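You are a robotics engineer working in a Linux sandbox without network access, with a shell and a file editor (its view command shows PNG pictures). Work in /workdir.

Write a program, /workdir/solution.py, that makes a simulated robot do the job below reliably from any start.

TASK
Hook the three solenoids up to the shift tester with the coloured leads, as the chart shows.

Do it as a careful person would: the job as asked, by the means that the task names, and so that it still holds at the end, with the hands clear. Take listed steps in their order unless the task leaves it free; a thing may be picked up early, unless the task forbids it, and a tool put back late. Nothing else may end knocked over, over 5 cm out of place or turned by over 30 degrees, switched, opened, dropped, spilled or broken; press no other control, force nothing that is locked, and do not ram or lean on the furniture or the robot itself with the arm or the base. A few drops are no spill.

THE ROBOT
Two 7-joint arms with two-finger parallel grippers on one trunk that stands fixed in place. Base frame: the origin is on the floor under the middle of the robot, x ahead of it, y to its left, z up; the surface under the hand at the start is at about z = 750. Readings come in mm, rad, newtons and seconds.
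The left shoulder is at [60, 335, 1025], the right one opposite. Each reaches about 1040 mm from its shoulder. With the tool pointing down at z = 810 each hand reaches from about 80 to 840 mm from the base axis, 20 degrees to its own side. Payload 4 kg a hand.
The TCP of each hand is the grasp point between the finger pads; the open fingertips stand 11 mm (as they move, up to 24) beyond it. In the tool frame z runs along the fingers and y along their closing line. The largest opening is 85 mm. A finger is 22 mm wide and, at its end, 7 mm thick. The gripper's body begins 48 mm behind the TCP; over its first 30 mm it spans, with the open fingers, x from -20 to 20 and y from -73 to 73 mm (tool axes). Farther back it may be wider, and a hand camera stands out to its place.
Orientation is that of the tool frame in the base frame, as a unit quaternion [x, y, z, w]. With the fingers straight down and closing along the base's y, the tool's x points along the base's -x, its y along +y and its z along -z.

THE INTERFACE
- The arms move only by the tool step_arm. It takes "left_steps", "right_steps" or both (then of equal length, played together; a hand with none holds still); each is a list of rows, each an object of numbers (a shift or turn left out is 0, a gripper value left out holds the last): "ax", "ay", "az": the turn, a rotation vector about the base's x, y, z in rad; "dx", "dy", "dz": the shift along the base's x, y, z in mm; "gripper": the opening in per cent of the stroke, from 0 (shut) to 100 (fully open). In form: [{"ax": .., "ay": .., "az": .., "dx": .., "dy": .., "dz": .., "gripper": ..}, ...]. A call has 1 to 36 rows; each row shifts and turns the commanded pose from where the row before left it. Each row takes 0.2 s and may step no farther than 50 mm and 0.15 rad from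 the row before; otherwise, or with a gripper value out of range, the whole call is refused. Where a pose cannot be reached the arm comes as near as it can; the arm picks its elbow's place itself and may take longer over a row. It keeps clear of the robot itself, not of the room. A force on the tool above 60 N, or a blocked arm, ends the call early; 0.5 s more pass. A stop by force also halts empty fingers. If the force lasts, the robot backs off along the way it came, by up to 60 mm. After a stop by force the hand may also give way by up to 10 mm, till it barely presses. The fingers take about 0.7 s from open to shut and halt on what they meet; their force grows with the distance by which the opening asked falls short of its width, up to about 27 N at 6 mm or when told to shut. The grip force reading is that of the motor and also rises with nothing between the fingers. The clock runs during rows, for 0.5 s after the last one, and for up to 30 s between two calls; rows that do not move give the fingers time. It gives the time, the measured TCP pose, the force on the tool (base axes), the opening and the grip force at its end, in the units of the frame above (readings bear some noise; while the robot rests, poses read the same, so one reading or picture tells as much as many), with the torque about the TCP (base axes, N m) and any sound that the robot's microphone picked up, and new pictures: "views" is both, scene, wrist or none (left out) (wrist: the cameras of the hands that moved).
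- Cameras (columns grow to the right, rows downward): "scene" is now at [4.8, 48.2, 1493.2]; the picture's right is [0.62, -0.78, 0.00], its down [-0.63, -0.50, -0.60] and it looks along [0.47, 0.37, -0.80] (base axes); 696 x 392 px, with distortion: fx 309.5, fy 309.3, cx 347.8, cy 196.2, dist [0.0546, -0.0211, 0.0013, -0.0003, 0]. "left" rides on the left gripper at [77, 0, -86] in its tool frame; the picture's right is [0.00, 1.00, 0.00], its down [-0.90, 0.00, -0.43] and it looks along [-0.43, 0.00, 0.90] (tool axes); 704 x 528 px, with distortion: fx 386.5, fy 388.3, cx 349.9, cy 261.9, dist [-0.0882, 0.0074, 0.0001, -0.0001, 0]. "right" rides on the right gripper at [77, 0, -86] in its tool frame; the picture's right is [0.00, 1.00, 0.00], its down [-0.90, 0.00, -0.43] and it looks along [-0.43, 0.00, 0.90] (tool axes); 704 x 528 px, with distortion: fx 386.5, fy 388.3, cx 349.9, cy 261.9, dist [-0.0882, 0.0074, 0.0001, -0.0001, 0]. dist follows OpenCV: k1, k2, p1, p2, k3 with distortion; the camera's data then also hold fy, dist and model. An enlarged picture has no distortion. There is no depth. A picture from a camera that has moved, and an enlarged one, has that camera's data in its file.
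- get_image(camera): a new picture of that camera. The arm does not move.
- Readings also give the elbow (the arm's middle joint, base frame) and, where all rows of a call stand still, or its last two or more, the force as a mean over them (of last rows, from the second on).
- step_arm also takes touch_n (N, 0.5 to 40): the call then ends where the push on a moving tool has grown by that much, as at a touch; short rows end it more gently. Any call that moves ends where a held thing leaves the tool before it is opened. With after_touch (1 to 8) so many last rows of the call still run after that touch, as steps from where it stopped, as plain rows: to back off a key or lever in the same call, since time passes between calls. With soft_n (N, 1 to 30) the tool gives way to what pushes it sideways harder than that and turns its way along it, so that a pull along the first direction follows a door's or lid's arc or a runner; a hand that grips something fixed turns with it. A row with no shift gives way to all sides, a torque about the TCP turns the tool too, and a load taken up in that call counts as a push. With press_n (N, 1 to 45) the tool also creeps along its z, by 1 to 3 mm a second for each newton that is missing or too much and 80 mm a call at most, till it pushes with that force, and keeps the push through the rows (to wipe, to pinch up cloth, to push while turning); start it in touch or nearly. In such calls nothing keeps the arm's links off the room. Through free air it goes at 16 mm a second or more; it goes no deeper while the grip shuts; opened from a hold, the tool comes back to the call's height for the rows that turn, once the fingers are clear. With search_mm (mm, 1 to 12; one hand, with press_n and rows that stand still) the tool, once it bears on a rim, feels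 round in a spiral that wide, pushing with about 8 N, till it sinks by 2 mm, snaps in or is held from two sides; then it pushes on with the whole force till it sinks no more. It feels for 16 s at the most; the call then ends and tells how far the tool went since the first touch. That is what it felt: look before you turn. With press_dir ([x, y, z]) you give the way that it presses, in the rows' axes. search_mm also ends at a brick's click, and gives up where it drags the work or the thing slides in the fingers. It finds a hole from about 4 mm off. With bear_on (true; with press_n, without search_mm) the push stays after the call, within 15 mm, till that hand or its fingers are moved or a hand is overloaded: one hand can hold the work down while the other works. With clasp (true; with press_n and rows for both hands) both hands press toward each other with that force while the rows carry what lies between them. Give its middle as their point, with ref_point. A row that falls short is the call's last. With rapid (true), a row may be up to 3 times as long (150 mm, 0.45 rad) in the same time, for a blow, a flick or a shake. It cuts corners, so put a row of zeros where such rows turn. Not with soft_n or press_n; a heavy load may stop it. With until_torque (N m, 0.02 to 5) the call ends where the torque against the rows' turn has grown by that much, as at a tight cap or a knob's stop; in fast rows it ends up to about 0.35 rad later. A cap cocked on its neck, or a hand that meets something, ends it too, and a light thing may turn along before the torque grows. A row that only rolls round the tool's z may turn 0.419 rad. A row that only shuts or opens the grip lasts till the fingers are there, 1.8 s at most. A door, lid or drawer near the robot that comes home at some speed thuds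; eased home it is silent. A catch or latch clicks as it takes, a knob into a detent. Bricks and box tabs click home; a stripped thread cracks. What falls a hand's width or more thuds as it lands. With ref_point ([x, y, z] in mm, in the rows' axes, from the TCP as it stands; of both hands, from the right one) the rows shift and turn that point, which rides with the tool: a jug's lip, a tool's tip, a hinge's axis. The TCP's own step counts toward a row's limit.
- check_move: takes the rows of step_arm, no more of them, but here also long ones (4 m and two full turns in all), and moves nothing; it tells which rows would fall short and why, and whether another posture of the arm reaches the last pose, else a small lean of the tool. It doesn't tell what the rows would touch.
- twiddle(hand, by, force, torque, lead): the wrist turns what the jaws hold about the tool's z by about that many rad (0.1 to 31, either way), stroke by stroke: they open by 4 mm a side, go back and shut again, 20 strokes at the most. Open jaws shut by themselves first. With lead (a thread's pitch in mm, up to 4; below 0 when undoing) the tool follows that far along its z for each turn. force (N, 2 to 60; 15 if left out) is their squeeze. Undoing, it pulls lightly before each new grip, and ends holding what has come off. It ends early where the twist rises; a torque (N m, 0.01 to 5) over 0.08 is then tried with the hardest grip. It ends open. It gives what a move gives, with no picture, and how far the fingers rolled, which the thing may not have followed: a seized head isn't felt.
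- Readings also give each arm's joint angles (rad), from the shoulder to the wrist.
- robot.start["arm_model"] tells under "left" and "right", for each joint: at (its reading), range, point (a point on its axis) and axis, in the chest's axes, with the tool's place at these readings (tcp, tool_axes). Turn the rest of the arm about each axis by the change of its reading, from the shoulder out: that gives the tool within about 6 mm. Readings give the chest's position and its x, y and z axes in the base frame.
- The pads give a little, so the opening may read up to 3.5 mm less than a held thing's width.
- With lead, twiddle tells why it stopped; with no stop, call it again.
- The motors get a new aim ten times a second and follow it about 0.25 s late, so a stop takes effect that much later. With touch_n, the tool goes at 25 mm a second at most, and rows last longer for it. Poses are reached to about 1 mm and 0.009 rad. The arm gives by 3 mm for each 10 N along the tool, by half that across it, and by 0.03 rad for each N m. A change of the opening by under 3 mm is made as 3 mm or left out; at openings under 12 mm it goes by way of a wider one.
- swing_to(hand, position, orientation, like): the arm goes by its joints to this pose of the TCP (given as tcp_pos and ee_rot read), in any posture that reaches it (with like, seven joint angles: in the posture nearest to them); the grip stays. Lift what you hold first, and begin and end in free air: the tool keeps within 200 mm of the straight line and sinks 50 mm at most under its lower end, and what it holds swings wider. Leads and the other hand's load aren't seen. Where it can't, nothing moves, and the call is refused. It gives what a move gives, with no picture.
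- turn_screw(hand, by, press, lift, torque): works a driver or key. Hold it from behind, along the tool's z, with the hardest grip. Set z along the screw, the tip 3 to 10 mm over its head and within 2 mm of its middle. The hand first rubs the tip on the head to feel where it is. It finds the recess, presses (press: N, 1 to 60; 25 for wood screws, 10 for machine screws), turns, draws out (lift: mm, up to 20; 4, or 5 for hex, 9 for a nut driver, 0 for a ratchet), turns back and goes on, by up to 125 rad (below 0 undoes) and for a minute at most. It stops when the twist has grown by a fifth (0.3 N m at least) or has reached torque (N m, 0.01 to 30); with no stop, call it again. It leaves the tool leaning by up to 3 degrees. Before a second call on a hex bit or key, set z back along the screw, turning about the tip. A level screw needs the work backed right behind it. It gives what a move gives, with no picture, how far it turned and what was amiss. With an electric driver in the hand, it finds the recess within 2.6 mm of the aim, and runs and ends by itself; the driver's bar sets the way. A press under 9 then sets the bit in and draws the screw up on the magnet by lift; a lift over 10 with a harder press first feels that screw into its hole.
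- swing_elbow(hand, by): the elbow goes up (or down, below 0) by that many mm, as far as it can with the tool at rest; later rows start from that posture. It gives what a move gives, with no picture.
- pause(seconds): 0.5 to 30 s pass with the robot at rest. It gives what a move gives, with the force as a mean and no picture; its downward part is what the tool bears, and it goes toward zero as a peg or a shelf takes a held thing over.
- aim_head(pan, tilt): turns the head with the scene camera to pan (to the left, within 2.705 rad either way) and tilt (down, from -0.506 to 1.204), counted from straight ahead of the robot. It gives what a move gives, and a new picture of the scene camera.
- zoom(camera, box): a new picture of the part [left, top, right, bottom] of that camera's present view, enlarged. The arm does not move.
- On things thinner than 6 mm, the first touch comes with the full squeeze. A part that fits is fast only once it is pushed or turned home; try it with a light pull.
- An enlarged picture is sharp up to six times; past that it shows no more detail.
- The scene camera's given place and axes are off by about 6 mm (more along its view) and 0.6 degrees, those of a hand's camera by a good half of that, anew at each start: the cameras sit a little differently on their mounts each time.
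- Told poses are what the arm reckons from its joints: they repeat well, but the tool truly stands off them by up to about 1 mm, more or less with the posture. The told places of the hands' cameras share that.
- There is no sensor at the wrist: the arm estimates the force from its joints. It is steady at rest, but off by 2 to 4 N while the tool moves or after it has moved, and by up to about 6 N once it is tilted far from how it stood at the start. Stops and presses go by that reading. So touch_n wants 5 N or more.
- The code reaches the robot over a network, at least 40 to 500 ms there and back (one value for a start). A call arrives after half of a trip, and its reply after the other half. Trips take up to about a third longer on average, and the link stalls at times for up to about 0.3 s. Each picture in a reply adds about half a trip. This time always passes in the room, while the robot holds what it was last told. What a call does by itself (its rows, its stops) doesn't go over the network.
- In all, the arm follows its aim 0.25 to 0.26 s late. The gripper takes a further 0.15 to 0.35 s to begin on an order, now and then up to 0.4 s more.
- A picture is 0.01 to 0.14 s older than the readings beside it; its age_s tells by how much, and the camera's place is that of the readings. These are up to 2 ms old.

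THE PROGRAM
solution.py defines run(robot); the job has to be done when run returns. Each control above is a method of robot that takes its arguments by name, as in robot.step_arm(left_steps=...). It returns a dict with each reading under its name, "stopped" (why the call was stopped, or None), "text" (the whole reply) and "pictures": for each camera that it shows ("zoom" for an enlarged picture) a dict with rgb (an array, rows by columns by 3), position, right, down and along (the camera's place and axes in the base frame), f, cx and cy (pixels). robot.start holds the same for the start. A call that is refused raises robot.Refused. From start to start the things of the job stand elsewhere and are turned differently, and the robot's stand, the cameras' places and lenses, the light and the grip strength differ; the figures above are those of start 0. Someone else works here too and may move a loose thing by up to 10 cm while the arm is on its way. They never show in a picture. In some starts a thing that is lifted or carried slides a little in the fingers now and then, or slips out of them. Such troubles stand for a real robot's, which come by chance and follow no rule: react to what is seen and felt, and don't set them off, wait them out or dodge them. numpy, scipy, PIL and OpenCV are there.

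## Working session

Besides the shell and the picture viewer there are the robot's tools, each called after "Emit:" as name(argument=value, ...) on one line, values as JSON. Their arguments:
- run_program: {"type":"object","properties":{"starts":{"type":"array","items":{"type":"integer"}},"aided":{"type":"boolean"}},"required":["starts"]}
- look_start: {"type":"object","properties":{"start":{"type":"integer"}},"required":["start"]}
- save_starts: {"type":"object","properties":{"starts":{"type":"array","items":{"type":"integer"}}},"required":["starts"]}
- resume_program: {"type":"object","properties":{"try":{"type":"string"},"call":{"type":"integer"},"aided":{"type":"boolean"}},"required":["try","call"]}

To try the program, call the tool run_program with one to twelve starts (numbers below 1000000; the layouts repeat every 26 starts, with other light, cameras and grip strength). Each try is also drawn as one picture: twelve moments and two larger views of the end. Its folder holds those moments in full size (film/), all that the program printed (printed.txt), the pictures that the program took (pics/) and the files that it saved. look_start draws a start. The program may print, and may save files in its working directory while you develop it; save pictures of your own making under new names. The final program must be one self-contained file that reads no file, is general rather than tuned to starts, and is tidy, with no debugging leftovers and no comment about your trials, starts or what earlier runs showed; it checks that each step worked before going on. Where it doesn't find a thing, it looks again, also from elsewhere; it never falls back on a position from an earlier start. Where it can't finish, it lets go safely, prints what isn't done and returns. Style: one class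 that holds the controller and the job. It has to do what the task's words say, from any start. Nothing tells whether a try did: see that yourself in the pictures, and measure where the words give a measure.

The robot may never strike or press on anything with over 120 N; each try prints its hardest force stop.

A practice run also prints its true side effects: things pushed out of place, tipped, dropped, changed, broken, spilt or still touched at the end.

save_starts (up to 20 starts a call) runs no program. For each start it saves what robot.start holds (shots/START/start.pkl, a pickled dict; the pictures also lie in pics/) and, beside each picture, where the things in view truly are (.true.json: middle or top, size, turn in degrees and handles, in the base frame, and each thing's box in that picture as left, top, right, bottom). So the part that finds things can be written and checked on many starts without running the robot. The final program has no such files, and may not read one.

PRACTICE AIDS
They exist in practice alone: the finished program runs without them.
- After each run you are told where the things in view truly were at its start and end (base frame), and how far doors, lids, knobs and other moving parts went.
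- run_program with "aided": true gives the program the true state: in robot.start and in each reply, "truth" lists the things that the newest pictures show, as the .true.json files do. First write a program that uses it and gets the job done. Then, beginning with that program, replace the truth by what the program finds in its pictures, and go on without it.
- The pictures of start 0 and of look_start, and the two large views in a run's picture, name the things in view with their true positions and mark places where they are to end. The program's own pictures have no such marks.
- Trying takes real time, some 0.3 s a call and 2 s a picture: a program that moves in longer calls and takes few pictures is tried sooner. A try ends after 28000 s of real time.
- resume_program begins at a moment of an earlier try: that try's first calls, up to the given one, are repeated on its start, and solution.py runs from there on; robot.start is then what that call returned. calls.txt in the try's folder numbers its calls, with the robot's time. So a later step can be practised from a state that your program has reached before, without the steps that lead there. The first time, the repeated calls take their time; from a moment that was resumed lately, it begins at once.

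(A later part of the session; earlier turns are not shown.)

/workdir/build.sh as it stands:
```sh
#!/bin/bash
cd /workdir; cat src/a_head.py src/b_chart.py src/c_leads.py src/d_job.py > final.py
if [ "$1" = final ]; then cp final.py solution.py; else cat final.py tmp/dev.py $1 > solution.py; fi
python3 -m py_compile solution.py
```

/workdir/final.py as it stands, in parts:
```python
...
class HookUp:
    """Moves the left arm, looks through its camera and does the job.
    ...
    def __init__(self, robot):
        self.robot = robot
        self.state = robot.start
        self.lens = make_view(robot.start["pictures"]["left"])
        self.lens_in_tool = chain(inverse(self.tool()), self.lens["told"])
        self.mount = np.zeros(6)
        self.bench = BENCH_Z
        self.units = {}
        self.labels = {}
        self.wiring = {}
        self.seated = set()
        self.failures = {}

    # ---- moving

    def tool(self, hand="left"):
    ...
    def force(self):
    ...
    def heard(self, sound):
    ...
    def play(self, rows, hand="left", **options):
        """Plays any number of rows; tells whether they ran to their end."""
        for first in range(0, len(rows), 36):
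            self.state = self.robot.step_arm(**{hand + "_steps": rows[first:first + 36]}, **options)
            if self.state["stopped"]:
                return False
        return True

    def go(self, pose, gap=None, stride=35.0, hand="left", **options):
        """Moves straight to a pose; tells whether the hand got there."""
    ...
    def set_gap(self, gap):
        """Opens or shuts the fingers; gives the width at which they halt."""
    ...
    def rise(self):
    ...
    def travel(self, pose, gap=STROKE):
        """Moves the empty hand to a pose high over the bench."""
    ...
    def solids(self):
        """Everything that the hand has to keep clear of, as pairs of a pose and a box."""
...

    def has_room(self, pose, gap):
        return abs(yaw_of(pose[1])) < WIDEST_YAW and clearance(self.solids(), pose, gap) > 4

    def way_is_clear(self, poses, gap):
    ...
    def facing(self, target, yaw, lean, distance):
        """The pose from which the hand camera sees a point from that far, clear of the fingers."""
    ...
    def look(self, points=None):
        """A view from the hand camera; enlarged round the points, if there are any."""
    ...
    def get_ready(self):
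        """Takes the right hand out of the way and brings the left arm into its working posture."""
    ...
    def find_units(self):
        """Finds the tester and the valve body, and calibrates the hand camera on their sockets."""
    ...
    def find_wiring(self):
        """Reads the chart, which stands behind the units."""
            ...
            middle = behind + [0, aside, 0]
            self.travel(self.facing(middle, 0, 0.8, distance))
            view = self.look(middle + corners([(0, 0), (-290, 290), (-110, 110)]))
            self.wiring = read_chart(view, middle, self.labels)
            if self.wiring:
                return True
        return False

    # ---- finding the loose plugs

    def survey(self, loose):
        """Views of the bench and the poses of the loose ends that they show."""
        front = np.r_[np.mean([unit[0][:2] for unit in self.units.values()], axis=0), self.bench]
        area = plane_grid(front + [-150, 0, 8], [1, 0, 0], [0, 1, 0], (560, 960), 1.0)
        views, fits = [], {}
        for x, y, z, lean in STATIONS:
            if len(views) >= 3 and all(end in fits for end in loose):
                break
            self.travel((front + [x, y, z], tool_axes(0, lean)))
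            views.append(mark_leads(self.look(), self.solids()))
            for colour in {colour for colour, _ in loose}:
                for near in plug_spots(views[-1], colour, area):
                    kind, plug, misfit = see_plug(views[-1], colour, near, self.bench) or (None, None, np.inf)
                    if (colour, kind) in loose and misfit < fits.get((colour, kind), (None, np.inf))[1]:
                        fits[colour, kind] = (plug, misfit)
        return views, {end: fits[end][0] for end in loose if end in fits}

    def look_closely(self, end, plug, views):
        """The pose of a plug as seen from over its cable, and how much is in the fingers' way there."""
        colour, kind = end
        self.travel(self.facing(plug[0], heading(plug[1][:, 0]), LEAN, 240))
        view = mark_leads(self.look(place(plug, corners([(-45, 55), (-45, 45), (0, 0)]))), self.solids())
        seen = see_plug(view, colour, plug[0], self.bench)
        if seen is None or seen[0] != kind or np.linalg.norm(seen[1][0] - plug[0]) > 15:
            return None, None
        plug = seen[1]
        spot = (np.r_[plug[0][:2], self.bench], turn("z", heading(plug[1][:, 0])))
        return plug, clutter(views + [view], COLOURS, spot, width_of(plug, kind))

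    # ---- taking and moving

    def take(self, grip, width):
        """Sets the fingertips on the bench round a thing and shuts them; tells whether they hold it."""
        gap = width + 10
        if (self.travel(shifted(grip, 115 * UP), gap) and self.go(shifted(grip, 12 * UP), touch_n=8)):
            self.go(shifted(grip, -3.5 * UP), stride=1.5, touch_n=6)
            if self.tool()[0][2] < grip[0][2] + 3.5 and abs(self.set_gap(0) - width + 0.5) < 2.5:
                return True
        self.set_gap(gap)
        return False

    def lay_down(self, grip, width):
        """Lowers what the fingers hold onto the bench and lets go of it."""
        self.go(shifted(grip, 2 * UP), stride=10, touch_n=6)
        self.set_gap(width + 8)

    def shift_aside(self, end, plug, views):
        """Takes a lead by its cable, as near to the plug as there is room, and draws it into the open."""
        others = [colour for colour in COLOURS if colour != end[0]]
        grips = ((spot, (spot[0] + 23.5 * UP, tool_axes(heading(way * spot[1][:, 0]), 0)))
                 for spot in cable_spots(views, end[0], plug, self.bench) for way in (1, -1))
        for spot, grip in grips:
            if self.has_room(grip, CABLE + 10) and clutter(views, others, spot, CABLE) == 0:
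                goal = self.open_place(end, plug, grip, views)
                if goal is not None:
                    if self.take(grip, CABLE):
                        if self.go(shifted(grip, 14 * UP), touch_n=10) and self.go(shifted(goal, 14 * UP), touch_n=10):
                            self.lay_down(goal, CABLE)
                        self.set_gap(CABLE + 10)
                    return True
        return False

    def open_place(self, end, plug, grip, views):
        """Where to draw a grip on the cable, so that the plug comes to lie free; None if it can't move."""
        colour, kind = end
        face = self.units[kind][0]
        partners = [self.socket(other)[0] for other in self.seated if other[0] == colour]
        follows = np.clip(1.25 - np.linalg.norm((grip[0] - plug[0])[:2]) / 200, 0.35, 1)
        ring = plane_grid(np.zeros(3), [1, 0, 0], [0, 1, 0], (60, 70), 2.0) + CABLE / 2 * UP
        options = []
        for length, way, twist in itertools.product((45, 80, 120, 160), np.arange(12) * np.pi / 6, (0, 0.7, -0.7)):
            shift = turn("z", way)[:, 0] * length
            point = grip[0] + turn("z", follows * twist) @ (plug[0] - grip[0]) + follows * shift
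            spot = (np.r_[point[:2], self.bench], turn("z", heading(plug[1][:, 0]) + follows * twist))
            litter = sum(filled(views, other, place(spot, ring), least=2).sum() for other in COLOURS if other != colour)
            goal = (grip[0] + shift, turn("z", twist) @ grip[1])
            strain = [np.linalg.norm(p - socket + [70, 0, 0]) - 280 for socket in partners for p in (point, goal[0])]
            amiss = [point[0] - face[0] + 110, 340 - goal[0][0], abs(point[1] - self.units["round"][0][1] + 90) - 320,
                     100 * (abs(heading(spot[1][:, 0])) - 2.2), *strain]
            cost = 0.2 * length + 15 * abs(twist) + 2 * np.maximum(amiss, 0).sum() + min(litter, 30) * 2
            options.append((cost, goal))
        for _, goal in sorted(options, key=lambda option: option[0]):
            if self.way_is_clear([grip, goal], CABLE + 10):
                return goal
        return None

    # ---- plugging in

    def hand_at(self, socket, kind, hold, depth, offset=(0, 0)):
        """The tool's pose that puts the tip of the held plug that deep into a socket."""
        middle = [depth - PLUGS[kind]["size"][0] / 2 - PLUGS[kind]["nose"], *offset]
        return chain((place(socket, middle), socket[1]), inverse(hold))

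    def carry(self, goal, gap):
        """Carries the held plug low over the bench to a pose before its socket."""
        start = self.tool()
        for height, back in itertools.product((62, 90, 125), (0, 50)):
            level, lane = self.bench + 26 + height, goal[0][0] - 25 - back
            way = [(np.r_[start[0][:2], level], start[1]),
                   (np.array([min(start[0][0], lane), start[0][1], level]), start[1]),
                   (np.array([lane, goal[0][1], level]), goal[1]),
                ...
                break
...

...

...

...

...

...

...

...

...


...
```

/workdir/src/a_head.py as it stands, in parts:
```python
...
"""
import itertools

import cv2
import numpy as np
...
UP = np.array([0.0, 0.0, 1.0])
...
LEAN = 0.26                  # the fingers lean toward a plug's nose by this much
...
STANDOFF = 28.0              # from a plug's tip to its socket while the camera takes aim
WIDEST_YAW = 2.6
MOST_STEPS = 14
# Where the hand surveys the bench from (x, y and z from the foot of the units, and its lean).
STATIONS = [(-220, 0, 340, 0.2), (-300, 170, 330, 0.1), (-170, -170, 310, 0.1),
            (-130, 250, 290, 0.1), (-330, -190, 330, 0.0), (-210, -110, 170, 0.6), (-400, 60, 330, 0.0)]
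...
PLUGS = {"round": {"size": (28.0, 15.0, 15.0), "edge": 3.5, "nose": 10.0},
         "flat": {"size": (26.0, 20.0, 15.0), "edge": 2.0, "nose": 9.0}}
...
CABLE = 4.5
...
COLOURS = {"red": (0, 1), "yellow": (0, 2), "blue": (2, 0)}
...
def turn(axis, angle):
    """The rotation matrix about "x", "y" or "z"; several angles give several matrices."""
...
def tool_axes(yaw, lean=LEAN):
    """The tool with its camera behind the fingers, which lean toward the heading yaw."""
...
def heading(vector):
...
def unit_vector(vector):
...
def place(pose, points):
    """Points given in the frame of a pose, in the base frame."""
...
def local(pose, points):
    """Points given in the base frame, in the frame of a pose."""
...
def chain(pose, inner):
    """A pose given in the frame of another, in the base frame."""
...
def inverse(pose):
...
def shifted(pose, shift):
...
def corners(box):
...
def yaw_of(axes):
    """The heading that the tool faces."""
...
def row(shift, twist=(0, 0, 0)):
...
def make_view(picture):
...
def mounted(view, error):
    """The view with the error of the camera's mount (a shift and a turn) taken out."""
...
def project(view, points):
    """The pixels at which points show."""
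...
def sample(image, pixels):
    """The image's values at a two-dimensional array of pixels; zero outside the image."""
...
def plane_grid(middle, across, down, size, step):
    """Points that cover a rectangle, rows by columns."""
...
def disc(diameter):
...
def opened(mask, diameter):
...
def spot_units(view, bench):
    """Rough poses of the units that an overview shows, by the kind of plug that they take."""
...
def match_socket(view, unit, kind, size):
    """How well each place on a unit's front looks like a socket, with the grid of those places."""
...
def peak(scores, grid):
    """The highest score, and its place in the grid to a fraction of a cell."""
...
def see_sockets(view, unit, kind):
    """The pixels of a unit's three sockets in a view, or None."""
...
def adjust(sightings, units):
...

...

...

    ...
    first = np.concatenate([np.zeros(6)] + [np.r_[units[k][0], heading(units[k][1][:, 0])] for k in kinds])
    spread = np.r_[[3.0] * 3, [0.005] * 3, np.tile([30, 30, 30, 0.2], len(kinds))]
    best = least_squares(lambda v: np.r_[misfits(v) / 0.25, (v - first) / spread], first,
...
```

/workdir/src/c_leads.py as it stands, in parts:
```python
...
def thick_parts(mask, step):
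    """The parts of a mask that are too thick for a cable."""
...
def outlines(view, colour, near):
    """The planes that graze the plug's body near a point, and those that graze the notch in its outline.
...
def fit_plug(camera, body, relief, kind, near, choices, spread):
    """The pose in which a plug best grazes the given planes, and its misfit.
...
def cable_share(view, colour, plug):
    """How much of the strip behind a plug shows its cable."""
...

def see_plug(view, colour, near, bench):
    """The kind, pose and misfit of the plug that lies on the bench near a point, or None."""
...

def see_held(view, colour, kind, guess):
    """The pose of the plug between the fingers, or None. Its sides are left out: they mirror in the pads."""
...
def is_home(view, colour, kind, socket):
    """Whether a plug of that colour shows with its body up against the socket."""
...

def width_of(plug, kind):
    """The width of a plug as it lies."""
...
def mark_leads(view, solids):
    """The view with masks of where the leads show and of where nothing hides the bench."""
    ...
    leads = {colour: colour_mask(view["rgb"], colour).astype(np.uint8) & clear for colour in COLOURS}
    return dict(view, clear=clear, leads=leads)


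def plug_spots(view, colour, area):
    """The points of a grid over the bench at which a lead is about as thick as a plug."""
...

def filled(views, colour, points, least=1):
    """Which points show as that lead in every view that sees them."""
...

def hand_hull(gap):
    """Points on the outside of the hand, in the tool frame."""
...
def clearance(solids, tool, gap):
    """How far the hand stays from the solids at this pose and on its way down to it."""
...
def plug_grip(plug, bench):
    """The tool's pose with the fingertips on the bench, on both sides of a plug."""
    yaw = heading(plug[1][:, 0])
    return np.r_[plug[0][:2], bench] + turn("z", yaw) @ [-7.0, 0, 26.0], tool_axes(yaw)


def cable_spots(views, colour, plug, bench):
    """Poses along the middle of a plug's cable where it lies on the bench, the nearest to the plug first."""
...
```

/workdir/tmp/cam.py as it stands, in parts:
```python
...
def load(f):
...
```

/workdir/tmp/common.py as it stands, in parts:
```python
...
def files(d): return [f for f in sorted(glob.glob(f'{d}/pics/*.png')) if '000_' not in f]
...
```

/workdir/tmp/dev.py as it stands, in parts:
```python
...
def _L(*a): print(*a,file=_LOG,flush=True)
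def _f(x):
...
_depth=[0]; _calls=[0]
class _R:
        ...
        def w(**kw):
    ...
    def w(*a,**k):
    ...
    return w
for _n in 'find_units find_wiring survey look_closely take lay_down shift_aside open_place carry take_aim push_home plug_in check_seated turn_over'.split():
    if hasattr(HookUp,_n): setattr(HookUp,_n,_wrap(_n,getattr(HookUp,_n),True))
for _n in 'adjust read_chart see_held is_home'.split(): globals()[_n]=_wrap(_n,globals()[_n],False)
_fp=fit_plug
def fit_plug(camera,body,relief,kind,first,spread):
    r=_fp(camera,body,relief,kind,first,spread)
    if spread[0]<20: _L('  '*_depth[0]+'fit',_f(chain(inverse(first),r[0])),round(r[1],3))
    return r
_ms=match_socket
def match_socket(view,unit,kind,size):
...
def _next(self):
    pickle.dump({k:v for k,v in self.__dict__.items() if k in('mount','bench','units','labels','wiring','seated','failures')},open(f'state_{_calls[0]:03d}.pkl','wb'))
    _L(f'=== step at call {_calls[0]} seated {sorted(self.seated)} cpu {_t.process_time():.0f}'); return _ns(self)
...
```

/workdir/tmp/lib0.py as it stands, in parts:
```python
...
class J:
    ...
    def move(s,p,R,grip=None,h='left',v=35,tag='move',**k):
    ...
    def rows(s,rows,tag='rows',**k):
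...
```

```bash
cd /workdir && ls shots | tr '\n' ' '; ls shots/11/pics; python3 - <<'E'
import json,glob
for s in range(26):
    T={}
    for f in glob.glob(f'shots/{s}/pics/*.true.json'):
        j=json.load(open(f)); j=j if isinstance(j,list) else j.get('things',j)
        for t in j: T[t['name']]=t
    print(s,' '.join(f"{n[0]}{'R' if 'round' in n else 'F' if 'flat' in n else '-'}({t['centre'][0]:.0f},{t['centre'][1]:.0f})" for n,t in sorted(T.items()) if 'plug' in n or 'connector' in n or 'lead' in n), [t['centre'][:2] for n,t in T.items() if 'chart' in n])
E
```

```text
0 1 10 11 12 13 14 15 16 17 18 19 2 20 21 22 23 24 25 3 4 5 6 7 8 9 000_left.json
000_left.png
000_left.true.json
000_right.json
000_right.png
000_right.true.json
000_scene.json
000_scene.png
000_scene.true.json
0 bF(534,175) bR(593,586) b-(552,383) rF(649,316) rR(538,720) r-(593,517) yF(574,176) yR(629,593) y-(598,385) []
1 bF(555,232) bR(607,650) b-(581,440) rF(602,265) rR(650,683) r-(626,474) yF(494,215) yR(461,635) y-(477,425) []
2 bF(550,116) bR(437,521) b-(499,319) rF(608,151) rR(640,571) r-(624,360) yF(458,242) yR(494,660) y-(476,451) []
3 bF(571,185) bR(689,590) b-(630,387) rF(491,223) rR(601,629) r-(552,424) yF(513,82) yR(540,494) y-(514,290) []
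4 bF(625,34) bR(606,455) b-(616,244) rF(557,200) rR(544,610) r-(556,404) yF(510,255) yR(595,665) y-(556,459) []
5 bF(635,24) bR(629,444) b-(629,234) rF(608,202) rR(601,623) r-(612,412) yF(481,237) yR(439,656) y-(460,446) []
6 bF(536,87) bR(522,508) b-(529,297) rF(592,48) rR(634,459) r-(601,256) yF(635,135) yR(581,551) y-(609,343) []
7 bF(521,109) bR(511,529) b-(512,319) rF(655,131) rR(610,549) r-(633,340) yF(425,191) yR(505,602) y-(461,398) []
8 bF(610,261) bR(732,658) b-(692,452) rF(683,220) rR(627,634) r-(655,427) yF(457,205) yR(517,621) y-(487,413) []
9 bF(577,218) bR(667,630) b-(622,424) rF(700,173) rR(625,588) r-(663,380) yF(466,346) yR(459,767) y-(462,556) []
10 bF(662,141) bR(559,539) b-(604,339) rF(596,232) rR(527,617) r-(581,423) yF(532,204) yR(629,615) y-(577,410) []
11 bF(615,182) bR(625,600) b-(628,390) rF(659,85) rR(583,497) r-(623,291) yF(464,168) yR(466,590) y-(465,379) []
12 bF(551,69) bR(533,489) b-(542,279) rF(652,194) rR(643,615) r-(647,405) yF(499,85) yR(491,506) y-(495,295) []
13 bF(473,99) bR(544,514) b-(509,306) rF(570,206) rR(563,627) r-(566,416) yF(403,166) yR(482,580) y-(443,373) []
14 bF(489,103) bR(608,507) b-(548,305) rF(671,206) rR(623,624) r-(647,415) yF(538,156) yR(483,573) y-(510,365) []
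15 bF(514,56) bR(555,475) b-(535,265) rF(622,215) rR(566,632) r-(594,424) yF(425,242) yR(506,655) y-(466,449) []
16 bF(558,61) bR(563,480) b-(574,270) rF(644,202) rR(609,622) r-(628,412) yF(510,214) yR(465,633) y-(487,424) []
17 bF(687,146) bR(593,556) b-(640,351) rF(743,48) rR(675,464) r-(709,256) yF(525,178) yR(442,591) y-(483,384) []
18 bF(524,232) bR(414,636) b-(474,434) rF(595,230) rR(633,650) r-(614,440) yF(381,176) yR(496,581) y-(428,382) []
19 bF(618,179) bR(665,598) b-(641,389) rF(594,90) rR(568,511) r-(581,300) yF(432,242) yR(517,654) y-(474,448) []
20 bF(677,165) bR(584,573) b-(635,370) rF(701,62) rR(638,478) r-(674,270) yF(577,16) yR(533,435) y-(555,225) []
21 bF(545,170) bR(639,580) b-(597,373) rF(610,96) rR(577,497) r-(594,296) yF(412,213) yR(470,630) y-(441,421) []
22 bF(598,231) bR(694,641) b-(646,436) rF(670,109) rR(678,530) r-(674,319) yF(495,165) yR(496,587) y-(496,376) []
23 bF(525,114) bR(500,532) b-(516,323) rF(663,87) rR(592,501) r-(621,293) yF(476,171) yR(590,572) y-(538,370) []
24 bF(687,165) bR(558,561) b-(625,363) rF(718,77) rR(628,485) r-(678,282) yF(500,239) yR(621,643) y-(561,441) []
25 bF(641,19) bR(553,431) b-(594,225) rF(591,200) rR(505,611) r-(548,405) yF(492,206) yR(459,626) y-(475,416) []
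```

```bash
cd /workdir && python3 - <<'E'
import json,glob
Z=set()
for f in glob.glob(f'shots/*/pics/*.true.json'):
    j=json.load(open(f)); j=j if isinstance(j,list) else j.get('things',j)
    for t in j:
        if 'plug' in t['name']: Z.add(t['centre'][2])
print(Z)
E
cat > tmp/t8.py <<'E'
from common import *
import inspect
src=inspect.getsource(S.adjust)
for d in sys.argv[1:]:
    fs=files(d)
    rough=S.spot_units(S.make_view(load(fs[0])),750)
    sg=[]
    for i,k in enumerate(rough):
        for f in fs[1+4*i:5+4*i]:
            v=S.make_view(load(f)); px=S.see_sockets(v,rough[k],k)
            if px is not None: sg.append((k,v,px))
    for z in (30,1.5,0.7):
        g=dict(S.__dict__); exec(src.replace('[30, 30, 30, 0.2]',f'[30,30,{z},0.2]'),g)
        m,u,e=g['adjust'](sg,rough); print(d,z,m[:3],m[3:]*1000,u['round'][0],u['flat'][0],round(e,2))
E
python3 tmp/t8.py runs/013_start11 runs/013_start15 runs/011_start13 runs/011_start14
```

```text
{757.0, 758.0}
runs/013_start11 30 [ 0.41 -1.5  -2.64] [1.8  1.62 1.47] [659.52 445.43 795.86] [659.47 215.79 795.74] 0.24
runs/013_start11 1.5 [ 0.42 -1.24 -2.81] [1.8  1.55 1.53] [659.55 445.43 796.17] [659.49 215.79 796.05] 0.24
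runs/013_start11 0.7 [ 0.45 -0.79 -3.13] [1.75 1.43 1.65] [659.59 445.43 796.73] [659.54 215.79 796.62] 0.26
runs/013_start15 30 [-0.44  1.89  2.25] [-3.78 -1.2   0.21] [659.42 445.31 797.1 ] [659.46 215.49 796.83] 0.29
runs/013_start15 1.5 [-0.44  2.01  2.15] [-3.89 -1.21  0.21] [659.43 445.31 797.28] [659.47 215.49 797.01] 0.28
runs/013_start15 0.7 [-0.44  2.23  1.97] [-4.11 -1.21  0.19] [659.46 445.31 797.59] [659.49 215.49 797.33] 0.26
runs/011_start13 30 [-0.13 -3.1   5.74] [0.19 0.35 0.9 ] [659.12 445.62 796.34] [658.5  215.65 796.54] 0.23
runs/011_start13 1.5 [-0.12 -2.99  5.58] [-0.26  0.33  0.9 ] [659.14 445.62 796.6 ] [658.52 215.65 796.79] 0.28
runs/011_start13 0.7 [-0.11 -2.78  5.29] [-1.09  0.27  0.91] [659.16 445.62 797.07] [658.55 215.65 797.24] 0.36
runs/011_start14 30 [-1.72 -0.11  0.96] [ 0.42 -3.78  1.27] [710.52 443.72 798.31] [709.62 213.83 798.38] 0.33
runs/011_start14 1.5 [-1.71 -0.13  1.  ] [ 0.53 -3.79  1.28] [710.51 443.72 798.25] [709.62 213.84 798.32] 0.33
runs/011_start14 0.7 [-1.71 -0.18  1.07] [ 0.74 -3.81  1.28] [710.5  443.72 798.14] [709.61 213.84 798.2 ] 0.33
```

```bash
cd /workdir && python3 - <<'E'
p='src/a_head.py'; s=open(p).read()
s=s.replace('[30, 30, 30, 0.2]','[30, 30, 1.0, 0.2]').replace('MOST_STEPS = 14','MOST_STEPS = 14')
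open(p,'w').write(s)

p='src/c_leads.py'; s=open(p).read()
a=s.index('def see_plug('); b=s.index('def see_held(')
s=s[:a]+'''def see_plug(view, colour, kinds, near, bench):
    """The kind, pose and misfit of the plug that lies on the bench near a point, or None."""
    body, _ = outlines(view, colour, near)
    if body is None:
        return None
    camera, fits = view["pose"][0], []
    for kind, roll in (("round", 0), ("flat", 0), ("flat", np.pi / 2)):
        if kind in kinds:
            middle = np.r_[near[:2], bench + (np.abs(turn("x", roll)) @ PLUGS[kind]["size"])[2] / 2]
            choices = turn("z", np.arange(0, np.pi, 0.02)) @ turn("x", roll)
            plug, misfit = fit_plug(camera, body, body[:0], kind, middle, choices, [30, 30, 0.01, 0.1])
            fits.append((kind, plug, misfit + (0.1 / view["f"][0] * 1000 if roll else 0)))
    kind, plug, misfit = min(fits, key=lambda fit: fit[2])
    plug = max(plug, (plug[0], turn("z", np.pi) @ plug[1]), key=lambda pose: cable_share(view, colour, pose))
    return (kind, plug, misfit) if misfit < 1.0 and cable_share(view, colour, plug) > 0.04 else None


'''+s[b:]
a=s.index('def filled('); b=s.index('def hand_hull(')
s=s[:a]+'''def filled(views, colour, points):
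    """Which points show as that lead in most of the views that see them, and as some lead in all of them."""
    seen = shown = hidden = 0
    for view in views:
        pixels = project(view, points).reshape(-1, points.shape[-2], 2)
        clear = sample(view["clear"], pixels)
        seen = seen + clear
        shown = shown + (sample(view["leads"][colour], pixels) & clear)
        hidden = hidden + (sample(view["any lead"], pixels) & clear)
    return ((hidden == seen) & (shown >= np.maximum(seen / 2, min(len(views), 2)))).reshape(points.shape[:-1])


def clutter(views, colours, spot, width, heights=(2.5, 7, 13, 20, 28, 36, 44)):
    """How many probes meet these leads where the fingers go down on both sides of a thing at a spot."""
    probes = [(x, side * (width / 2 + y), z) for z in heights for side in (-1, 1)
              for x in np.arange(-15 - 0.25 * z, 11, 2.0) for y in np.arange(2.0, 14 if z < 5 else 22, 1.5)]
    return sum(int(filled(views, colour, place(spot, probes)).sum()) for colour in colours)


'''+s[b:]
s=s.replace('''    return dict(view, clear=clear, leads=leads)
''','''    return {**view, "clear": clear, "leads": leads, "any lead": cv2.dilate(sum(leads.values()), disc(3)).clip(0, 1)}
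''')
a=s.index('def cable_spots(')
s=s[:a]+'''def cable_spots(lying, area, near):
    """Poses on the bench along the middle of a cable, the nearest to a point first."""
    points = area[lying & (ndimage.distance_transform_edt(~thick_parts(lying, 1.0) | ~lying) > 0)]
    tree, spots = cKDTree(points), []
    for point in points[np.argsort(np.linalg.norm(points - near, axis=1))]:
        if np.linalg.norm(point - near) < 40 or any(np.linalg.norm(point - spot[0]) < 10 for spot in spots):
            continue
        piece = points[tree.query_ball_point(point, 14)]
        if len(piece) > 40:
            spreads, ways = np.linalg.eigh(np.cov(piece[:, :2].T))
            if spreads[0] < 6 and spreads[1] > 45:
                spots.append((piece.mean(axis=0) - CABLE / 2 * UP, turn("z", heading(ways[:, 1]))))
    return spots
'''
s=s.replace("area[lying & (ndimage.distance_transform_edt(~thick_parts(lying, 1.0) | ~lying) > 0)]","area[lying]")
open(p,'w').write(s)
E
cat > tmp/t9.py <<'E'
from common import *
import time
d=sys.argv[1]
st=pickle.load(open(sorted(glob.glob(d+'/state_*.pkl'))[0],'rb'))
class R: start=pickle.load(open(glob.glob('shots/*/start.pkl')[0],'rb'))
J=S.HookUp(R); J.__dict__.update(st)
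front=np.r_[np.mean([u[0][:2] for u in J.units.values()],axis=0),J.bench]
area=S.plane_grid(front+[-150,0,2.25],[0,-1,0],[-1,0,0],(960,560),1.0)
views=[S.mark_leads(S.mounted(S.make_view(load(glob.glob(f'{d}/pics/{n}_*.png')[0])),J.mount),J.solids()) for n in sys.argv[2:]]
im=np.zeros(area.shape,np.uint8)
for c,col in zip(S.COLOURS,((0,0,255),(0,255,255),(255,100,0))):
    t=time.process_time()
    ly=S.filled(views,c,area); im[ly]=col
    for sp in S.cable_spots(ly,area,np.zeros(3)):
        q=[np.round(np.array([area[0,0,1]-p[1],area[0,0,0]-p[0]])).astype(int) for p in S.place(sp,[[0,-8,0],[0,8,0]])]
        cv2.line(im,tuple(map(int,q[0])),tuple(map(int,q[1])),(255,255,255),1)
    print(time.process_time()-t)
cv2.imwrite('tmp/v.png',im)
E
./build.sh; python3 tmp/t9.py runs/013_start11 030 033 036; cp tmp/v.png tmp/a.png;  python3 tmp/t9.py runs/013_start15 $(ls runs/013_start15/pics | grep left.png | sed -n '36,38p' | cut -c1-3); python3 -c "
import cv2,numpy as np
cv2.imwrite('tmp/v.png',np.vstack([cv2.imread('tmp/a.png')[60:400],cv2.imread('tmp/v.png')[60:520]]))"
```

```text
1.8168000029999998
2.016030564
1.8432446629999992
0.8836849250000001
0.5960520059999999
1.6626442300000002
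```

View /workdir/tmp/v.png

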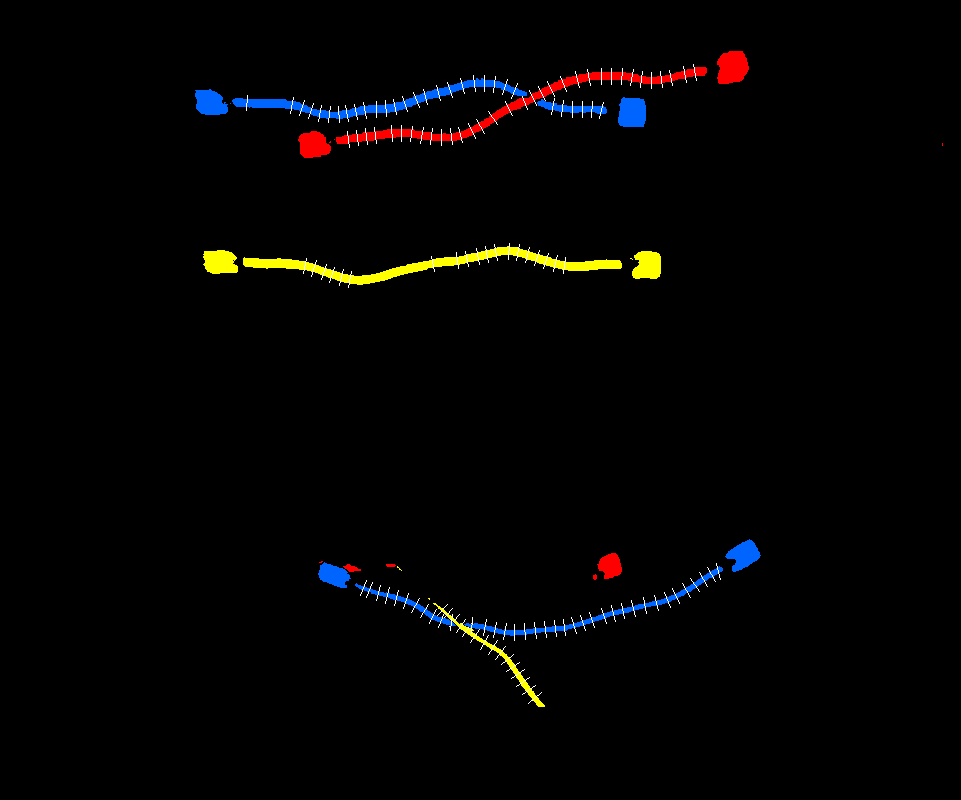

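```bash
cd /workdir && python3 - <<'E'
p='src/c_leads.py'; s=open(p).read()
s=s.replace('for point in points[np.argsort(np.linalg.norm(points - near, axis=1))]:','for point in points[np.argsort(np.linalg.norm(points - near, axis=1))[::12]]:')
s=s.replace('spreads[0] < 6 and','spreads[0] < 8 and')
s=s.replace('misfit + (0.1 / view["f"][0] * 1000 if roll else 0)','misfit + (60 / view["f"][0] if roll else 0)')
open(p,'w').write(s)

p='src/d_job.py'; s=open(p).read()
s=s.replace('''        self.failures = {}

''','''        self.failures = Counter()
        self.shifts = Counter()
        self.popped = False

''',1)
s=s.replace('''            self.state = self.robot.step_arm(**{hand + "_steps": rows[first:first + 36]}, **options)
''','''            self.state = self.robot.step_arm(**{hand + "_steps": rows[first:first + 36]}, **options)
            self.popped |= self.heard("pop")
''')
s=s.replace('''    def has_room(self, pose, gap):
        return abs(yaw_of(pose[1])) < WIDEST_YAW and clearance(self.solids(), pose, gap) > 4
''','''    def has_room(self, pose, gap, margin=4.0):
        return abs(yaw_of(pose[1])) < WIDEST_YAW and clearance(self.solids(), pose, gap) > margin
''')
a=s.index('    # ---- finding the loose plugs')
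s=s[:a]+'''    # ---- finding the loose plugs

    def foot(self):
        """The point on the bench between the fronts of the units."""
        return np.r_[np.mean([unit[0][:2] for unit in self.units.values()], axis=0), self.bench]

    def area(self, height):
        """A grid over the part of the bench where the leads can lie."""
        return plane_grid(self.foot() + [-170, 0, height], [1, 0, 0], [0, 1, 0], (600, 1000), 1.0)

    def survey(self, loose):
        """Views of the bench, and the poses of the loose ends that they show."""
        views, fits, plugs = [], [], {}
        for x, y, z, lean in STATIONS:
            self.travel((self.foot() + [x, y, z], tool_axes(0, lean)))
            views.append(mark_leads(self.look(), self.solids()))
            for colour in {colour for colour, _ in loose}:
                kinds = [kind for kind in PLUGS if (colour, kind) in loose]
                seen = [see_plug(views[-1], colour, kinds, near, self.bench)
                        for near in plug_spots(views[-1], colour, self.area(8))]
                fits += [(colour, *fit) for fit in seen if fit]
            plugs = {}
            for colour, kind, plug, _ in sorted(fits, key=lambda fit: fit[3]):
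                if all(np.linalg.norm(plug[0] - other[0]) > 12 for other in plugs.values()):
                    plugs.setdefault((colour, kind), plug)
            if len(views) >= 3 and len(plugs) == len(loose):
                break
        return views, {end: plugs[end] for end in loose if end in plugs}

    def look_closely(self, end, plug, views):
        """The pose of a plug as seen from over its cable, and how much is in the fingers' way there."""
        colour, kind = end
        self.travel(self.facing(plug[0], heading(plug[1][:, 0]), LEAN, 240))
        view = mark_leads(self.look(place(on_bench(plug, self.bench), corners([(-50, 60), (-45, 45), (0, 0)]))),
                          self.solids())
        seen = see_plug(view, colour, PLUGS, plug[0], self.bench)
        if seen is None or seen[0] != kind or np.linalg.norm(seen[1][0] - plug[0]) > 15:
            return None, None
        plug = seen[1]
        spot, width = on_bench(plug, self.bench), width_of(plug, kind)
        return plug, clutter([view], COLOURS, spot, width, [2.5]) + clutter(views + [view], COLOURS, spot, width)

    # ---- taking and moving

    def take(self, grip, width):
        """Sets the fingertips on the bench round a thing and shuts them; tells whether they hold it."""
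        gap = width + 10
        if self.travel(shifted(grip, 115 * UP), gap) and self.go(shifted(grip, 70 * UP)):
            if self.go(shifted(grip, 10 * UP), touch_n=8):
                self.go(shifted(grip, -3.5 * UP), stride=2, touch_n=6)
                if self.tool()[0][2] < grip[0][2] + 4.5 and abs(self.set_gap(0) - width + 0.5) < 2.5:
                    return True
        self.set_gap(gap)
        return False

    def let_go(self, width):
        """Opens the fingers as wide as there is room, so that nothing stays wedged between them."""
        gaps = [gap for gap in (width + 30, width + 18) if self.has_room(self.tool(), gap)]
        self.set_gap(max(gaps, default=width + 9))

    def lay_down(self, grip, width):
        """Lowers what the fingers hold onto the bench and lets go of it."""
        self.go(shifted(grip, 2 * UP), stride=10, touch_n=6)
        self.let_go(width)

    def shift_aside(self, end, plug, views):
        """Takes a lead by its cable, as near to the plug as there is room, and moves it into the open.

        Tells whether there was a grip to try; a further try for the same end takes another one.
        """
        area = self.area(CABLE / 2)
        others = [colour for colour in COLOURS if colour != end[0]]
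        grips = ((spot[0] + 24 * UP, tool_axes(heading(way * spot[1][:, 0]), 0), spot)
                 for spot in cable_spots(filled(views, end[0], area), area, plug[0]) for way in (1, -1))
        free = (grip[:2] for grip in grips
                if self.has_room(grip[:2], CABLE + 10) and clutter(views, others, grip[2], CABLE) == 0)
        for grip in itertools.islice(free, 3 * (self.shifts[end] % 3), None):
            goal = self.open_place(end, plug, grip, views)
            if goal is None:
                continue
            self.shifts[end] += 1
            if self.take(grip, CABLE):
                if self.go(shifted(grip, 30 * UP), touch_n=10):
                    self.go(shifted(goal, 30 * UP), touch_n=10)
                position, axes = self.tool()
                self.lay_down((np.r_[position[:2], grip[0][2]], axes), CABLE)
            return True
        return False

    def open_place(self, end, plug, grip, views):
        """Where to move a grip on the cable, so that the plug comes to lie free; None if it can't move."""
        colour, kind = end
        partners = [place(self.socket(other), [-70, 0, 0]) for other in self.seated if other[0] == colour]
        arm = (plug[0] - grip[0]) * [1, 1, 0]
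        follows = np.clip(1.25 - np.linalg.norm(arm) / 200, 0.3, 1)
        patch = plane_grid(CABLE / 2 * UP, [1, 0, 0], [0, 1, 0], (60, 70), 2.0)
        foot, options = self.foot(), []
        for length, way, twist in itertools.product((50, 80, 110, 140, 170), np.arange(12) * np.pi / 6,
                                                    (0, 0.8, -0.8) if follows > 0.9 else (0,)):
            shift = turn("z", way)[:, 0] * length
            drawn = unit_vector(arm) * min(shift @ unit_vector(arm), 0)
            point = grip[0] + turn("z", twist) @ arm + drawn + follows * (shift - drawn)
            spot = on_bench((point, turn("z", twist) @ plug[1]), self.bench)
            litter = sum(filled(views, other, place(spot, patch)).sum() for other in COLOURS if other != colour)
            goal = (grip[0] + shift, turn("z", twist) @ grip[1])
            amiss = [point[0] - foot[0] + 125, 350 - min(point[0], goal[0][0]), abs(point[1] - foot[1]) - 330,
                     100 * (abs(heading(spot[1][:, 0])) - 2.1)]
            amiss += [np.linalg.norm(goal[0] - socket) + np.linalg.norm(arm) - 300 for socket in partners]
            cost = 0.2 * length + 15 * abs(twist) + 2 * np.maximum(amiss, 0).sum() + min(litter, 30)
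            options.append((cost, goal))
        for _, goal in sorted(options, key=lambda option: option[0])[:20]:
            if self.way_is_clear([grip, goal], CABLE + 10):
                return goal
        return None

    def hidden_end(self, end, plugs, views):
        """A guess at an end that wasn't made out: where its cable gets farthest from the other end."""
        area = self.area(CABLE / 2)
        points = area[opened(filled(views, end[0], area), 2)]
        if not len(points):
            return None
        other = (end[0], "flat" if end[1] == "round" else "round")
        start = self.socket(other)[0] if other in self.seated else plugs.get(other, self.socket(other))[0]
        return points[np.argmax(np.linalg.norm(points - start, axis=1))], np.eye(3)

    # ---- plugging in

    def hand_at(self, socket, kind, hold, depth, offset=(0, 0)):
        """The tool's pose that puts the tip of the held plug that deep into a socket."""
        middle = [depth - PLUGS[kind]["size"][0] / 2 - PLUGS[kind]["nose"], *offset]
        return chain((place(socket, middle), socket[1]), inverse(hold))

    def way_to(self, goal, gap):
        """Poses that lead the held plug from the bench, over the other leads, to a pose before its socket."""
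        position, axes = self.tool()
        for height, back in itertools.product((90, 120, 150), (25, 75)):
            level, lane = self.bench + height, goal[0][0] - back
            way = [(np.r_[position[:2], level], axes),
                   (np.array([min(position[0], lane), position[1], level]), axes),
                   (np.array([lane, goal[0][1], level]), goal[1]),
                   (np.r_[goal[0][:2], level], goal[1])]
            if self.way_is_clear(way, gap):
                break
        return [pose for k, pose in enumerate(way) if k != 1 or position[0] > lane] + [goal]

    def take_aim(self, end, hold):
        """The socket and the plug in the hand as the camera sees them now; None if the plug is amiss."""
        colour, kind = end
        guess = chain(self.tool(), hold)
        plug = see_held(self.look(place(guess, corners([(-24, 26), (-12, 12), (-10, 11)]))), colour, kind, guess)
        if plug is None:
            return None, None
        socket = self.socket(end)
        view = self.look(place(socket, corners([(0, 0), (-15, 15), (-16, 16)])))
        score, point = peak(*match_socket(view, socket, kind, (25, 29) if kind == "round" else (25, 19)))
        return (point, socket[1]) if score > 0.55 else socket, chain(inverse(self.tool()), plug)

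    def push_home(self, socket, kind, hold, offset):
        """Pushes the plug into its socket; tells whether it snapped in. It ends with no push left."""
        axis = socket[1][:, 0]
        for depth in (-8, -4, -1.5):
            self.go(self.hand_at(socket, kind, hold, depth, offset), stride=10)
        entry, rest = self.tool()[0] + 1.5 * axis, self.force()
        snapped, push, aside = False, 0.0, np.zeros(3)
        for _ in range(26):
            self.play([row(1.4 * axis + (0.08 * aside if push > 4 else 0))])
            load = self.force() - rest
            push, depth = -load @ axis, (self.tool()[0] - entry) @ axis
            aside, snapped = load + push * axis, self.heard("snap")
            if snapped or push > 28 or (push > 9 and depth < 1.5) or depth > PLUGS[kind]["nose"] + 4:
                break
        for _ in range(5):
            load = self.force() - rest
            if np.linalg.norm(load) < 4:
                break
            self.play([row(load * [0.42, 0.12, 0.12])])
        return snapped

    def insert(self, end, hold):
        """Takes aim and pushes, a few times if need be; tells whether the plug is in and let go of."""
        kind, width = end[1], PLUGS[end[1]]["size"][1]
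        for offset in ((0, 0), (0, 0), (0, 1.3), (0, -1.3), (1.3, 0), (-1.3, 0)):
            socket, hold = self.take_aim(end, hold)
            if hold is None or not self.has_room(self.hand_at(socket, kind, hold, PLUGS[kind]["nose"]), width, 1.0):
                return False
            if self.push_home(socket, kind, hold, offset):
                self.set_gap(width + 7)
                self.go(shifted(self.tool(), 30 * UP - 6 * socket[1][:, 0]), stride=10)
                return True
            self.go(self.hand_at(socket, kind, hold, -STANDOFF), stride=10)
        return False

    def plug_in(self, end, plug):
        """Takes a plug from the bench and plugs it in; else it is laid back."""
        kind, width = end[1], PLUGS[end[1]]["size"][1]
        grip = plug_grip(plug, self.bench)
        if not self.take(grip, width):
            return False
        hold = chain(inverse(shifted(grip, 1.5 * UP)), plug)
        way = self.way_to(self.hand_at(self.socket(end), kind, hold, -STANDOFF), width)
        passed = list(itertools.takewhile(lambda pose: self.go(pose, touch_n=10), way))
        if len(passed) == len(way) and self.insert(end, hold):
            self.seated.add(end)
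            return True
        if self.state["left_gripper_width"] > 2:
            for pose in reversed(passed):
                self.go(pose, touch_n=12)
            self.lay_down(grip, width)
        return False

    def check_seated(self):
        """Looks at the plugs in their sockets, and counts only those as seated that are seen to be home."""
        self.popped = False
        for kind, unit in self.units.items():
            ends = [end for end in self.seated if end[1] == kind]
            if not ends:
                continue
            middle = place(unit, [-PLUGS[kind]["size"][0] / 2, 0, 0])
            self.travel(self.facing(middle, heading(unit[1][:, 0]), 0.15, 230))
            view = self.look(place(unit, corners([(-50, 15), (-70, 70), (0, 0)])))
            self.seated -= {end for end in ends if not is_home(view, *end, self.socket(end))}

    # ---- the order of the work

    def rank(self, end, plugs):
        """Ends that the other leads would bury come first, then the second end of a lead, then the inner leads."""
        colour, kind = end
        span = np.linalg.norm(self.socket((colour, "round"))[0] - self.socket((colour, "flat"))[0])
        ahead = local(self.units["flat"], plugs[end][0])[0], plugs[end][0][1] - self.foot()[1]
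        threatened = ahead[0] > -135 and abs(ahead[1]) < 210
        begun = any(other[0] == colour for other in self.seated)
        return self.failures[end] // 2, not threatened, not begun, round(span / 20), -plugs[end][0][0]

    def next_step(self):
        """Surveys the bench, then frees one loose end or plugs it in."""
        loose = sorted(set(self.wiring) - self.seated)
        views, plugs = self.survey(loose)
        ends = sorted(plugs, key=lambda end: self.rank(end, plugs))
        cramped = [end for end in ends
                   if not self.has_room(plug_grip(plugs[end], self.bench), width_of(plugs[end], end[1]) + 10)]
        if any(self.shift_aside(end, plugs[end], views) for end in cramped if self.shifts[end] < 3):
            return
        for end in [end for end in ends if end not in cramped]:
            plug, litter = self.look_closely(end, plugs[end], views)
            if plug is not None and litter < 4 + 20 * self.shifts[end]:
                if not self.plug_in(end, plug):
                    self.failures[end] += 1
                return
        for end in sorted(loose, key=lambda end: self.shifts[end]):
            plug = plugs.get(end) or self.hidden_end(end, plugs, views)
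            if plug is not None and self.shift_aside(end, plug, views):
                return

    def work(self):
        self.get_ready()
        if not self.find_units():
            return "the tester and the valve body were not found; nothing is hooked up"
        if not self.find_wiring():
            return "the chart could not be read; nothing is hooked up"
        for _ in range(MOST_STEPS):
            self.next_step()
            if self.popped or self.seated == set(self.wiring):
                self.check_seated()
                if self.seated == set(self.wiring):
                    return None
        return "not plugged in: " + ", ".join(f"the {c} lead's {k} plug" for c, k in sorted(set(self.wiring) - self.seated))


def run(robot):
    job = HookUp(robot)
    amiss = job.work()
    job.rise()
    print("Not done: " + amiss if amiss else "All three leads are hooked up as the chart shows.")
'''
open(p,'w').write(s)

p='src/a_head.py'; s=open(p).read()
s=s.replace('import itertools\n','import itertools\nfrom collections import Counter\n')
open(p,'w').write(s)
p='src/c_leads.py'; s=open(p).read()
s=s.replace('''def width_of(''','''def on_bench(plug, bench):
    """The level pose on the bench under a plug."""
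    return np.r_[plug[0][:2], bench], turn("z", heading(plug[1][:, 0]))


def width_of(''')
s=s.replace('''    yaw = heading(plug[1][:, 0])
    return np.r_[plug[0][:2], bench] + turn("z", yaw) @ [-7.0, 0, 26.0], tool_axes(yaw)''','''    return chain(on_bench(plug, bench), ([-7.0, 0, 26.0], tool_axes(0)))''')
open(p,'w').write(s)
p='tmp/dev.py'; s=open(p).read()
s=s.replace("open_place carry take_aim","open_place hidden_end take_aim").replace("'seated','failures')","'seated','failures','shifts')")
a=s.index('_fp=fit_plug'); b=s.index('_ms=match')
s=s[:a]+'''_fp=fit_plug
def fit_plug(camera,body,relief,kind,near,choices,spread):
    r=_fp(camera,body,relief,kind,near,choices,spread)
    if spread[0]<20: _L('  '*_depth[0]+'fit',_f(chain(inverse((near,choices[len(choices)//2])),r[0])),round(r[1],3))
    return r
'''+s[b:]
open(p,'w').write(s)
E
./build.sh; python3 -m pyflakes final.py 2>/dev/null; cat > tmp/t6.py <<'E'
from common import *
import time
d=sys.argv[1]
st=pickle.load(open(f'{d}/state_{sys.argv[2]}.pkl','rb')); st.pop('failures')
class R: start=pickle.load(open(glob.glob('shots/*/start.pkl')[0],'rb'))
J=S.HookUp(R); J.__dict__.update(st)
fs=iter(sys.argv[3:])
J.travel=lambda *a:True
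J.look=lambda *a:S.mounted(S.make_view(load(glob.glob(f'{d}/pics/{next(fs)}_*.png')[0])),J.mount)
t=time.process_time()
views,plugs=J.survey(sorted(set(J.wiring)-J.seated)); print(time.process_time()-t)
def take(g,w): print('  take',g[0],S.yaw_of(g[1])); return False
J.take=take
op=J.open_place
def o(*a): r=op(*a); print('  goal',r and (r[0],S.yaw_of(r[1]))); return r
J.open_place=o
for e,p in plugs.items():
    print(e,p[0],round(S.heading(p[1][:,0]),2),round(S.clearance(J.solids(),S.plug_grip(p,J.bench),S.width_of(p,e[1])+10),1),J.rank(e,plugs))
    t=time.process_time(); J.shift_aside(e,p,views); print('  ',round(time.process_time()-t,1), J.hidden_end(e,plugs,views)[0])
E
python3 tmp/t6.py runs/013_start11 022 030 033 036
```

```text
3.335327286
('blue', 'flat') [614.5  180.24 755.3 ] -1.66 -7.4 (0, False, True, 7, np.float64(-614.5028914772394))
  goal (array([476.68, 328.81, 771.8 ]), 1.556863350340226)
  take [646.68 328.81 771.8 ] 1.556863350340226
   0.8 [609.49 165.61 750.05]
('blue', 'round') [624.24 597.9  755.3 ] 1.58 2.6 (0, True, True, 7, np.float64(-624.2400449586827))
  goal (array([531.45, 612.34, 771.8 ]), 1.5347490780396904)
  take [626.71 557.34 771.8 ] 1.5347490780396904
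   1.0 [636.49 615.61 750.05]
('red', 'flat') [659.13  80.22 755.3 ] -1.48 3.1 (0, True, True, 14, np.float64(-659.125279326039))
   0.8 [663.49  62.61 750.05]
('red', 'round') [582.38 496.07 755.3 ] 1.74 0.4 (0, False, True, 14, np.float64(-582.3799479351799))
   0.7 [576.49 510.61 750.05]
('yellow', 'flat') [463.65 166.7  755.3 ] -1.58 130.7 (0, True, True, 14, np.float64(-463.6518774634327))
  goal (array([515.39, 206.69, 771.8 ]), 1.6038522741505046)
  take [465.39 206.69 771.8 ] 1.6038522741505046
   1.1 [456.49 150.61 750.05]
('yellow', 'round') [465.83 588.51 755.3 ] 1.56 126.5 (0, True, True, 14, np.float64(-465.832841869033))
  goal (array([516.83, 548.83, 771.8 ]), 1.5285194262632382)
  take [466.83 548.83 771.8 ] 1.5285194262632382
   1.2 [475.49 607.61 750.05]
```

```bash
cd /workdir && sed -i 's/def has_room(self, pose, gap, margin=4.0):/def has_room(self, pose, gap, margin=2.5):/' src/d_job.py && ./build.sh && cat > tmp/sum.py <<'E'
import sys,re,glob
for d in sys.argv[1:]:
    L=open(d+'/log.txt').read().split('\n'); out=[]; cur=''; last=''; push=0; w=''
    for l in L:
        t=l.strip()
        m=re.match(r'#(\d+) (\d+)s p\[(.*?)\] F\[(.*?)\] w([\d.]+)/([\d.]+)(.*)',t)
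        if m:
            last=m; F=[float(x) for x in m[4].split(',')]; push=max(push,-F[0])
            if float(m[6])>20: w=m[6]
            rest=m[7].strip()
            if m[1]=='2': cur+=' '+rest
            elif 'stopped' in rest and not intake: cur+=f' STOP#{m[1]}({"touch" if "changed by" in rest else rest[8:70]})'
            if 'heard' in rest and 'snap' not in rest: cur+=f' {rest[rest.index("heard"):][:24]}#{m[1]}'
            if 'short' in rest: cur+=f' SHORT#{m[1]}'
            if m[1]!='2' and re.search(r'\[[-\d. ]+\]$',rest): cur+=' JL'
        if t.startswith('> take '): intake=True
        elif t.startswith('< take ') or t.startswith('#1 '): intake=False
        if t.startswith('=== step'): out.append(cur); cur='  c'+t.split()[4]+f' {last[2]}s:'
        elif t.startswith('< adjust'): cur+=' adj '+t.split()[-1]
        elif t.startswith('< find_wiring'): cur+=' wiring '+t.split()[-1]
        elif t.startswith('< survey'): cur+=f" v{t.count('view')}/{t.count(':<')}"
        elif re.match(r'> (shift_aside|look_closely|plug_in|turn_over)',t):
            g=re.match(r'> (\w+) \((\w+), (\w+)\) <\[([-\d.]+), ([-\d.]+).*?ypr\[([-\d.]+), ([-\d.]+), ([-\d.]+)',t)
            cur+=f' {g[1][:5]}' + (f' {g[2][0]}{g[3][0].upper()}({float(g[4]):.0f},{float(g[5]):.0f},{float(g[6]):.1f}{" SIDE" if 1<abs(float(g[8]))<2 else ""})' if g[1]!='plug_in' else '')
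        elif t.startswith('< shift_aside False'): cur+='=no'
        elif t.startswith('< look_closely'): cur+='='+t.split()[-1][:-1]
        elif t.startswith('< take False'): cur+=f' TAKEFAIL#{last[1]}'
        elif t.startswith('> take_aim'): aim=True
        elif t.startswith('fit <') and aim: g=re.match(r'fit <\[(.*?)\] ypr\[.*?, (.*?),.*> (.*)',t); cur+=f' [{g[1].replace(" ","")} {float(g[2]):.2f} e{float(g[3]):.2f}]'
        elif t.startswith('< see_held None'): cur+=' NOHOLD'
        elif t.startswith('socket') and float(t.split()[1])<.8: cur+=' sock'+t.split()[1]
        elif t.startswith('> push_home'): push=0
        elif t.startswith('< push_home'): cur+=f' {"IN" if "True" in t else "MISS#"+last[1]}{push:.0f}N'.replace('N'+f'{push:.0f}N',f'N {push:.0f}N')
        elif t.startswith('< plug_in False'): cur+=' FAIL'
        elif t.startswith('> check_seated'): cur+=' check'; aim=False
        elif t.startswith('< is_home'): cur+=' '+t.split()[-1][0]
    out.append(cur)
    print(d,f'grip {w} end {last[2]}s',open(d+'/printed.txt').read().strip()[-150:]); print('\n'.join(out))
E
python3 tmp/sum.py runs/013_start15 | head -8
```

```text
runs/013_start15 grip 43.8 end 1275s Not done: not plugged in: the blue lead's flat plug, the blue lead's round plug, the red lead's flat plug, the yellow lead's flat plug
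 [-1.07  0.75 -1.62  1.67 -2.23 -1.32 -0.64] adj 0.29) wiring True
  c22 53s: v3/6 shift rF(618,213,-1.4)
  c37 109s: v3/6 look_ bF(513,55,-1.3)=0 plug_ [0.4,-0.1,-1.6 0.00 e0.04] FAIL
  c65 209s: v3/6 look_ bF(511,57,-1.2)=0 plug_ [-0.0,0.2,-1.5 0.01 e0.04] FAIL
  c93 300s: v3/6 look_ bR(497,463,1.4)=0 plug_ [5.4,0.2,2.3 -0.06 e0.12] NOHOLD FAIL
  c120 389s: v3/6 look_ bR(496,472,1.3)=0 plug_ [-0.5,0.2,2.9 -0.04 e0.03] FAIL
  c148 477s: v3/6 look_ yF(339,274,-2.0)=0 plug_ [0.2,0.1,-1.0 0.01 e0.04] FAIL
```

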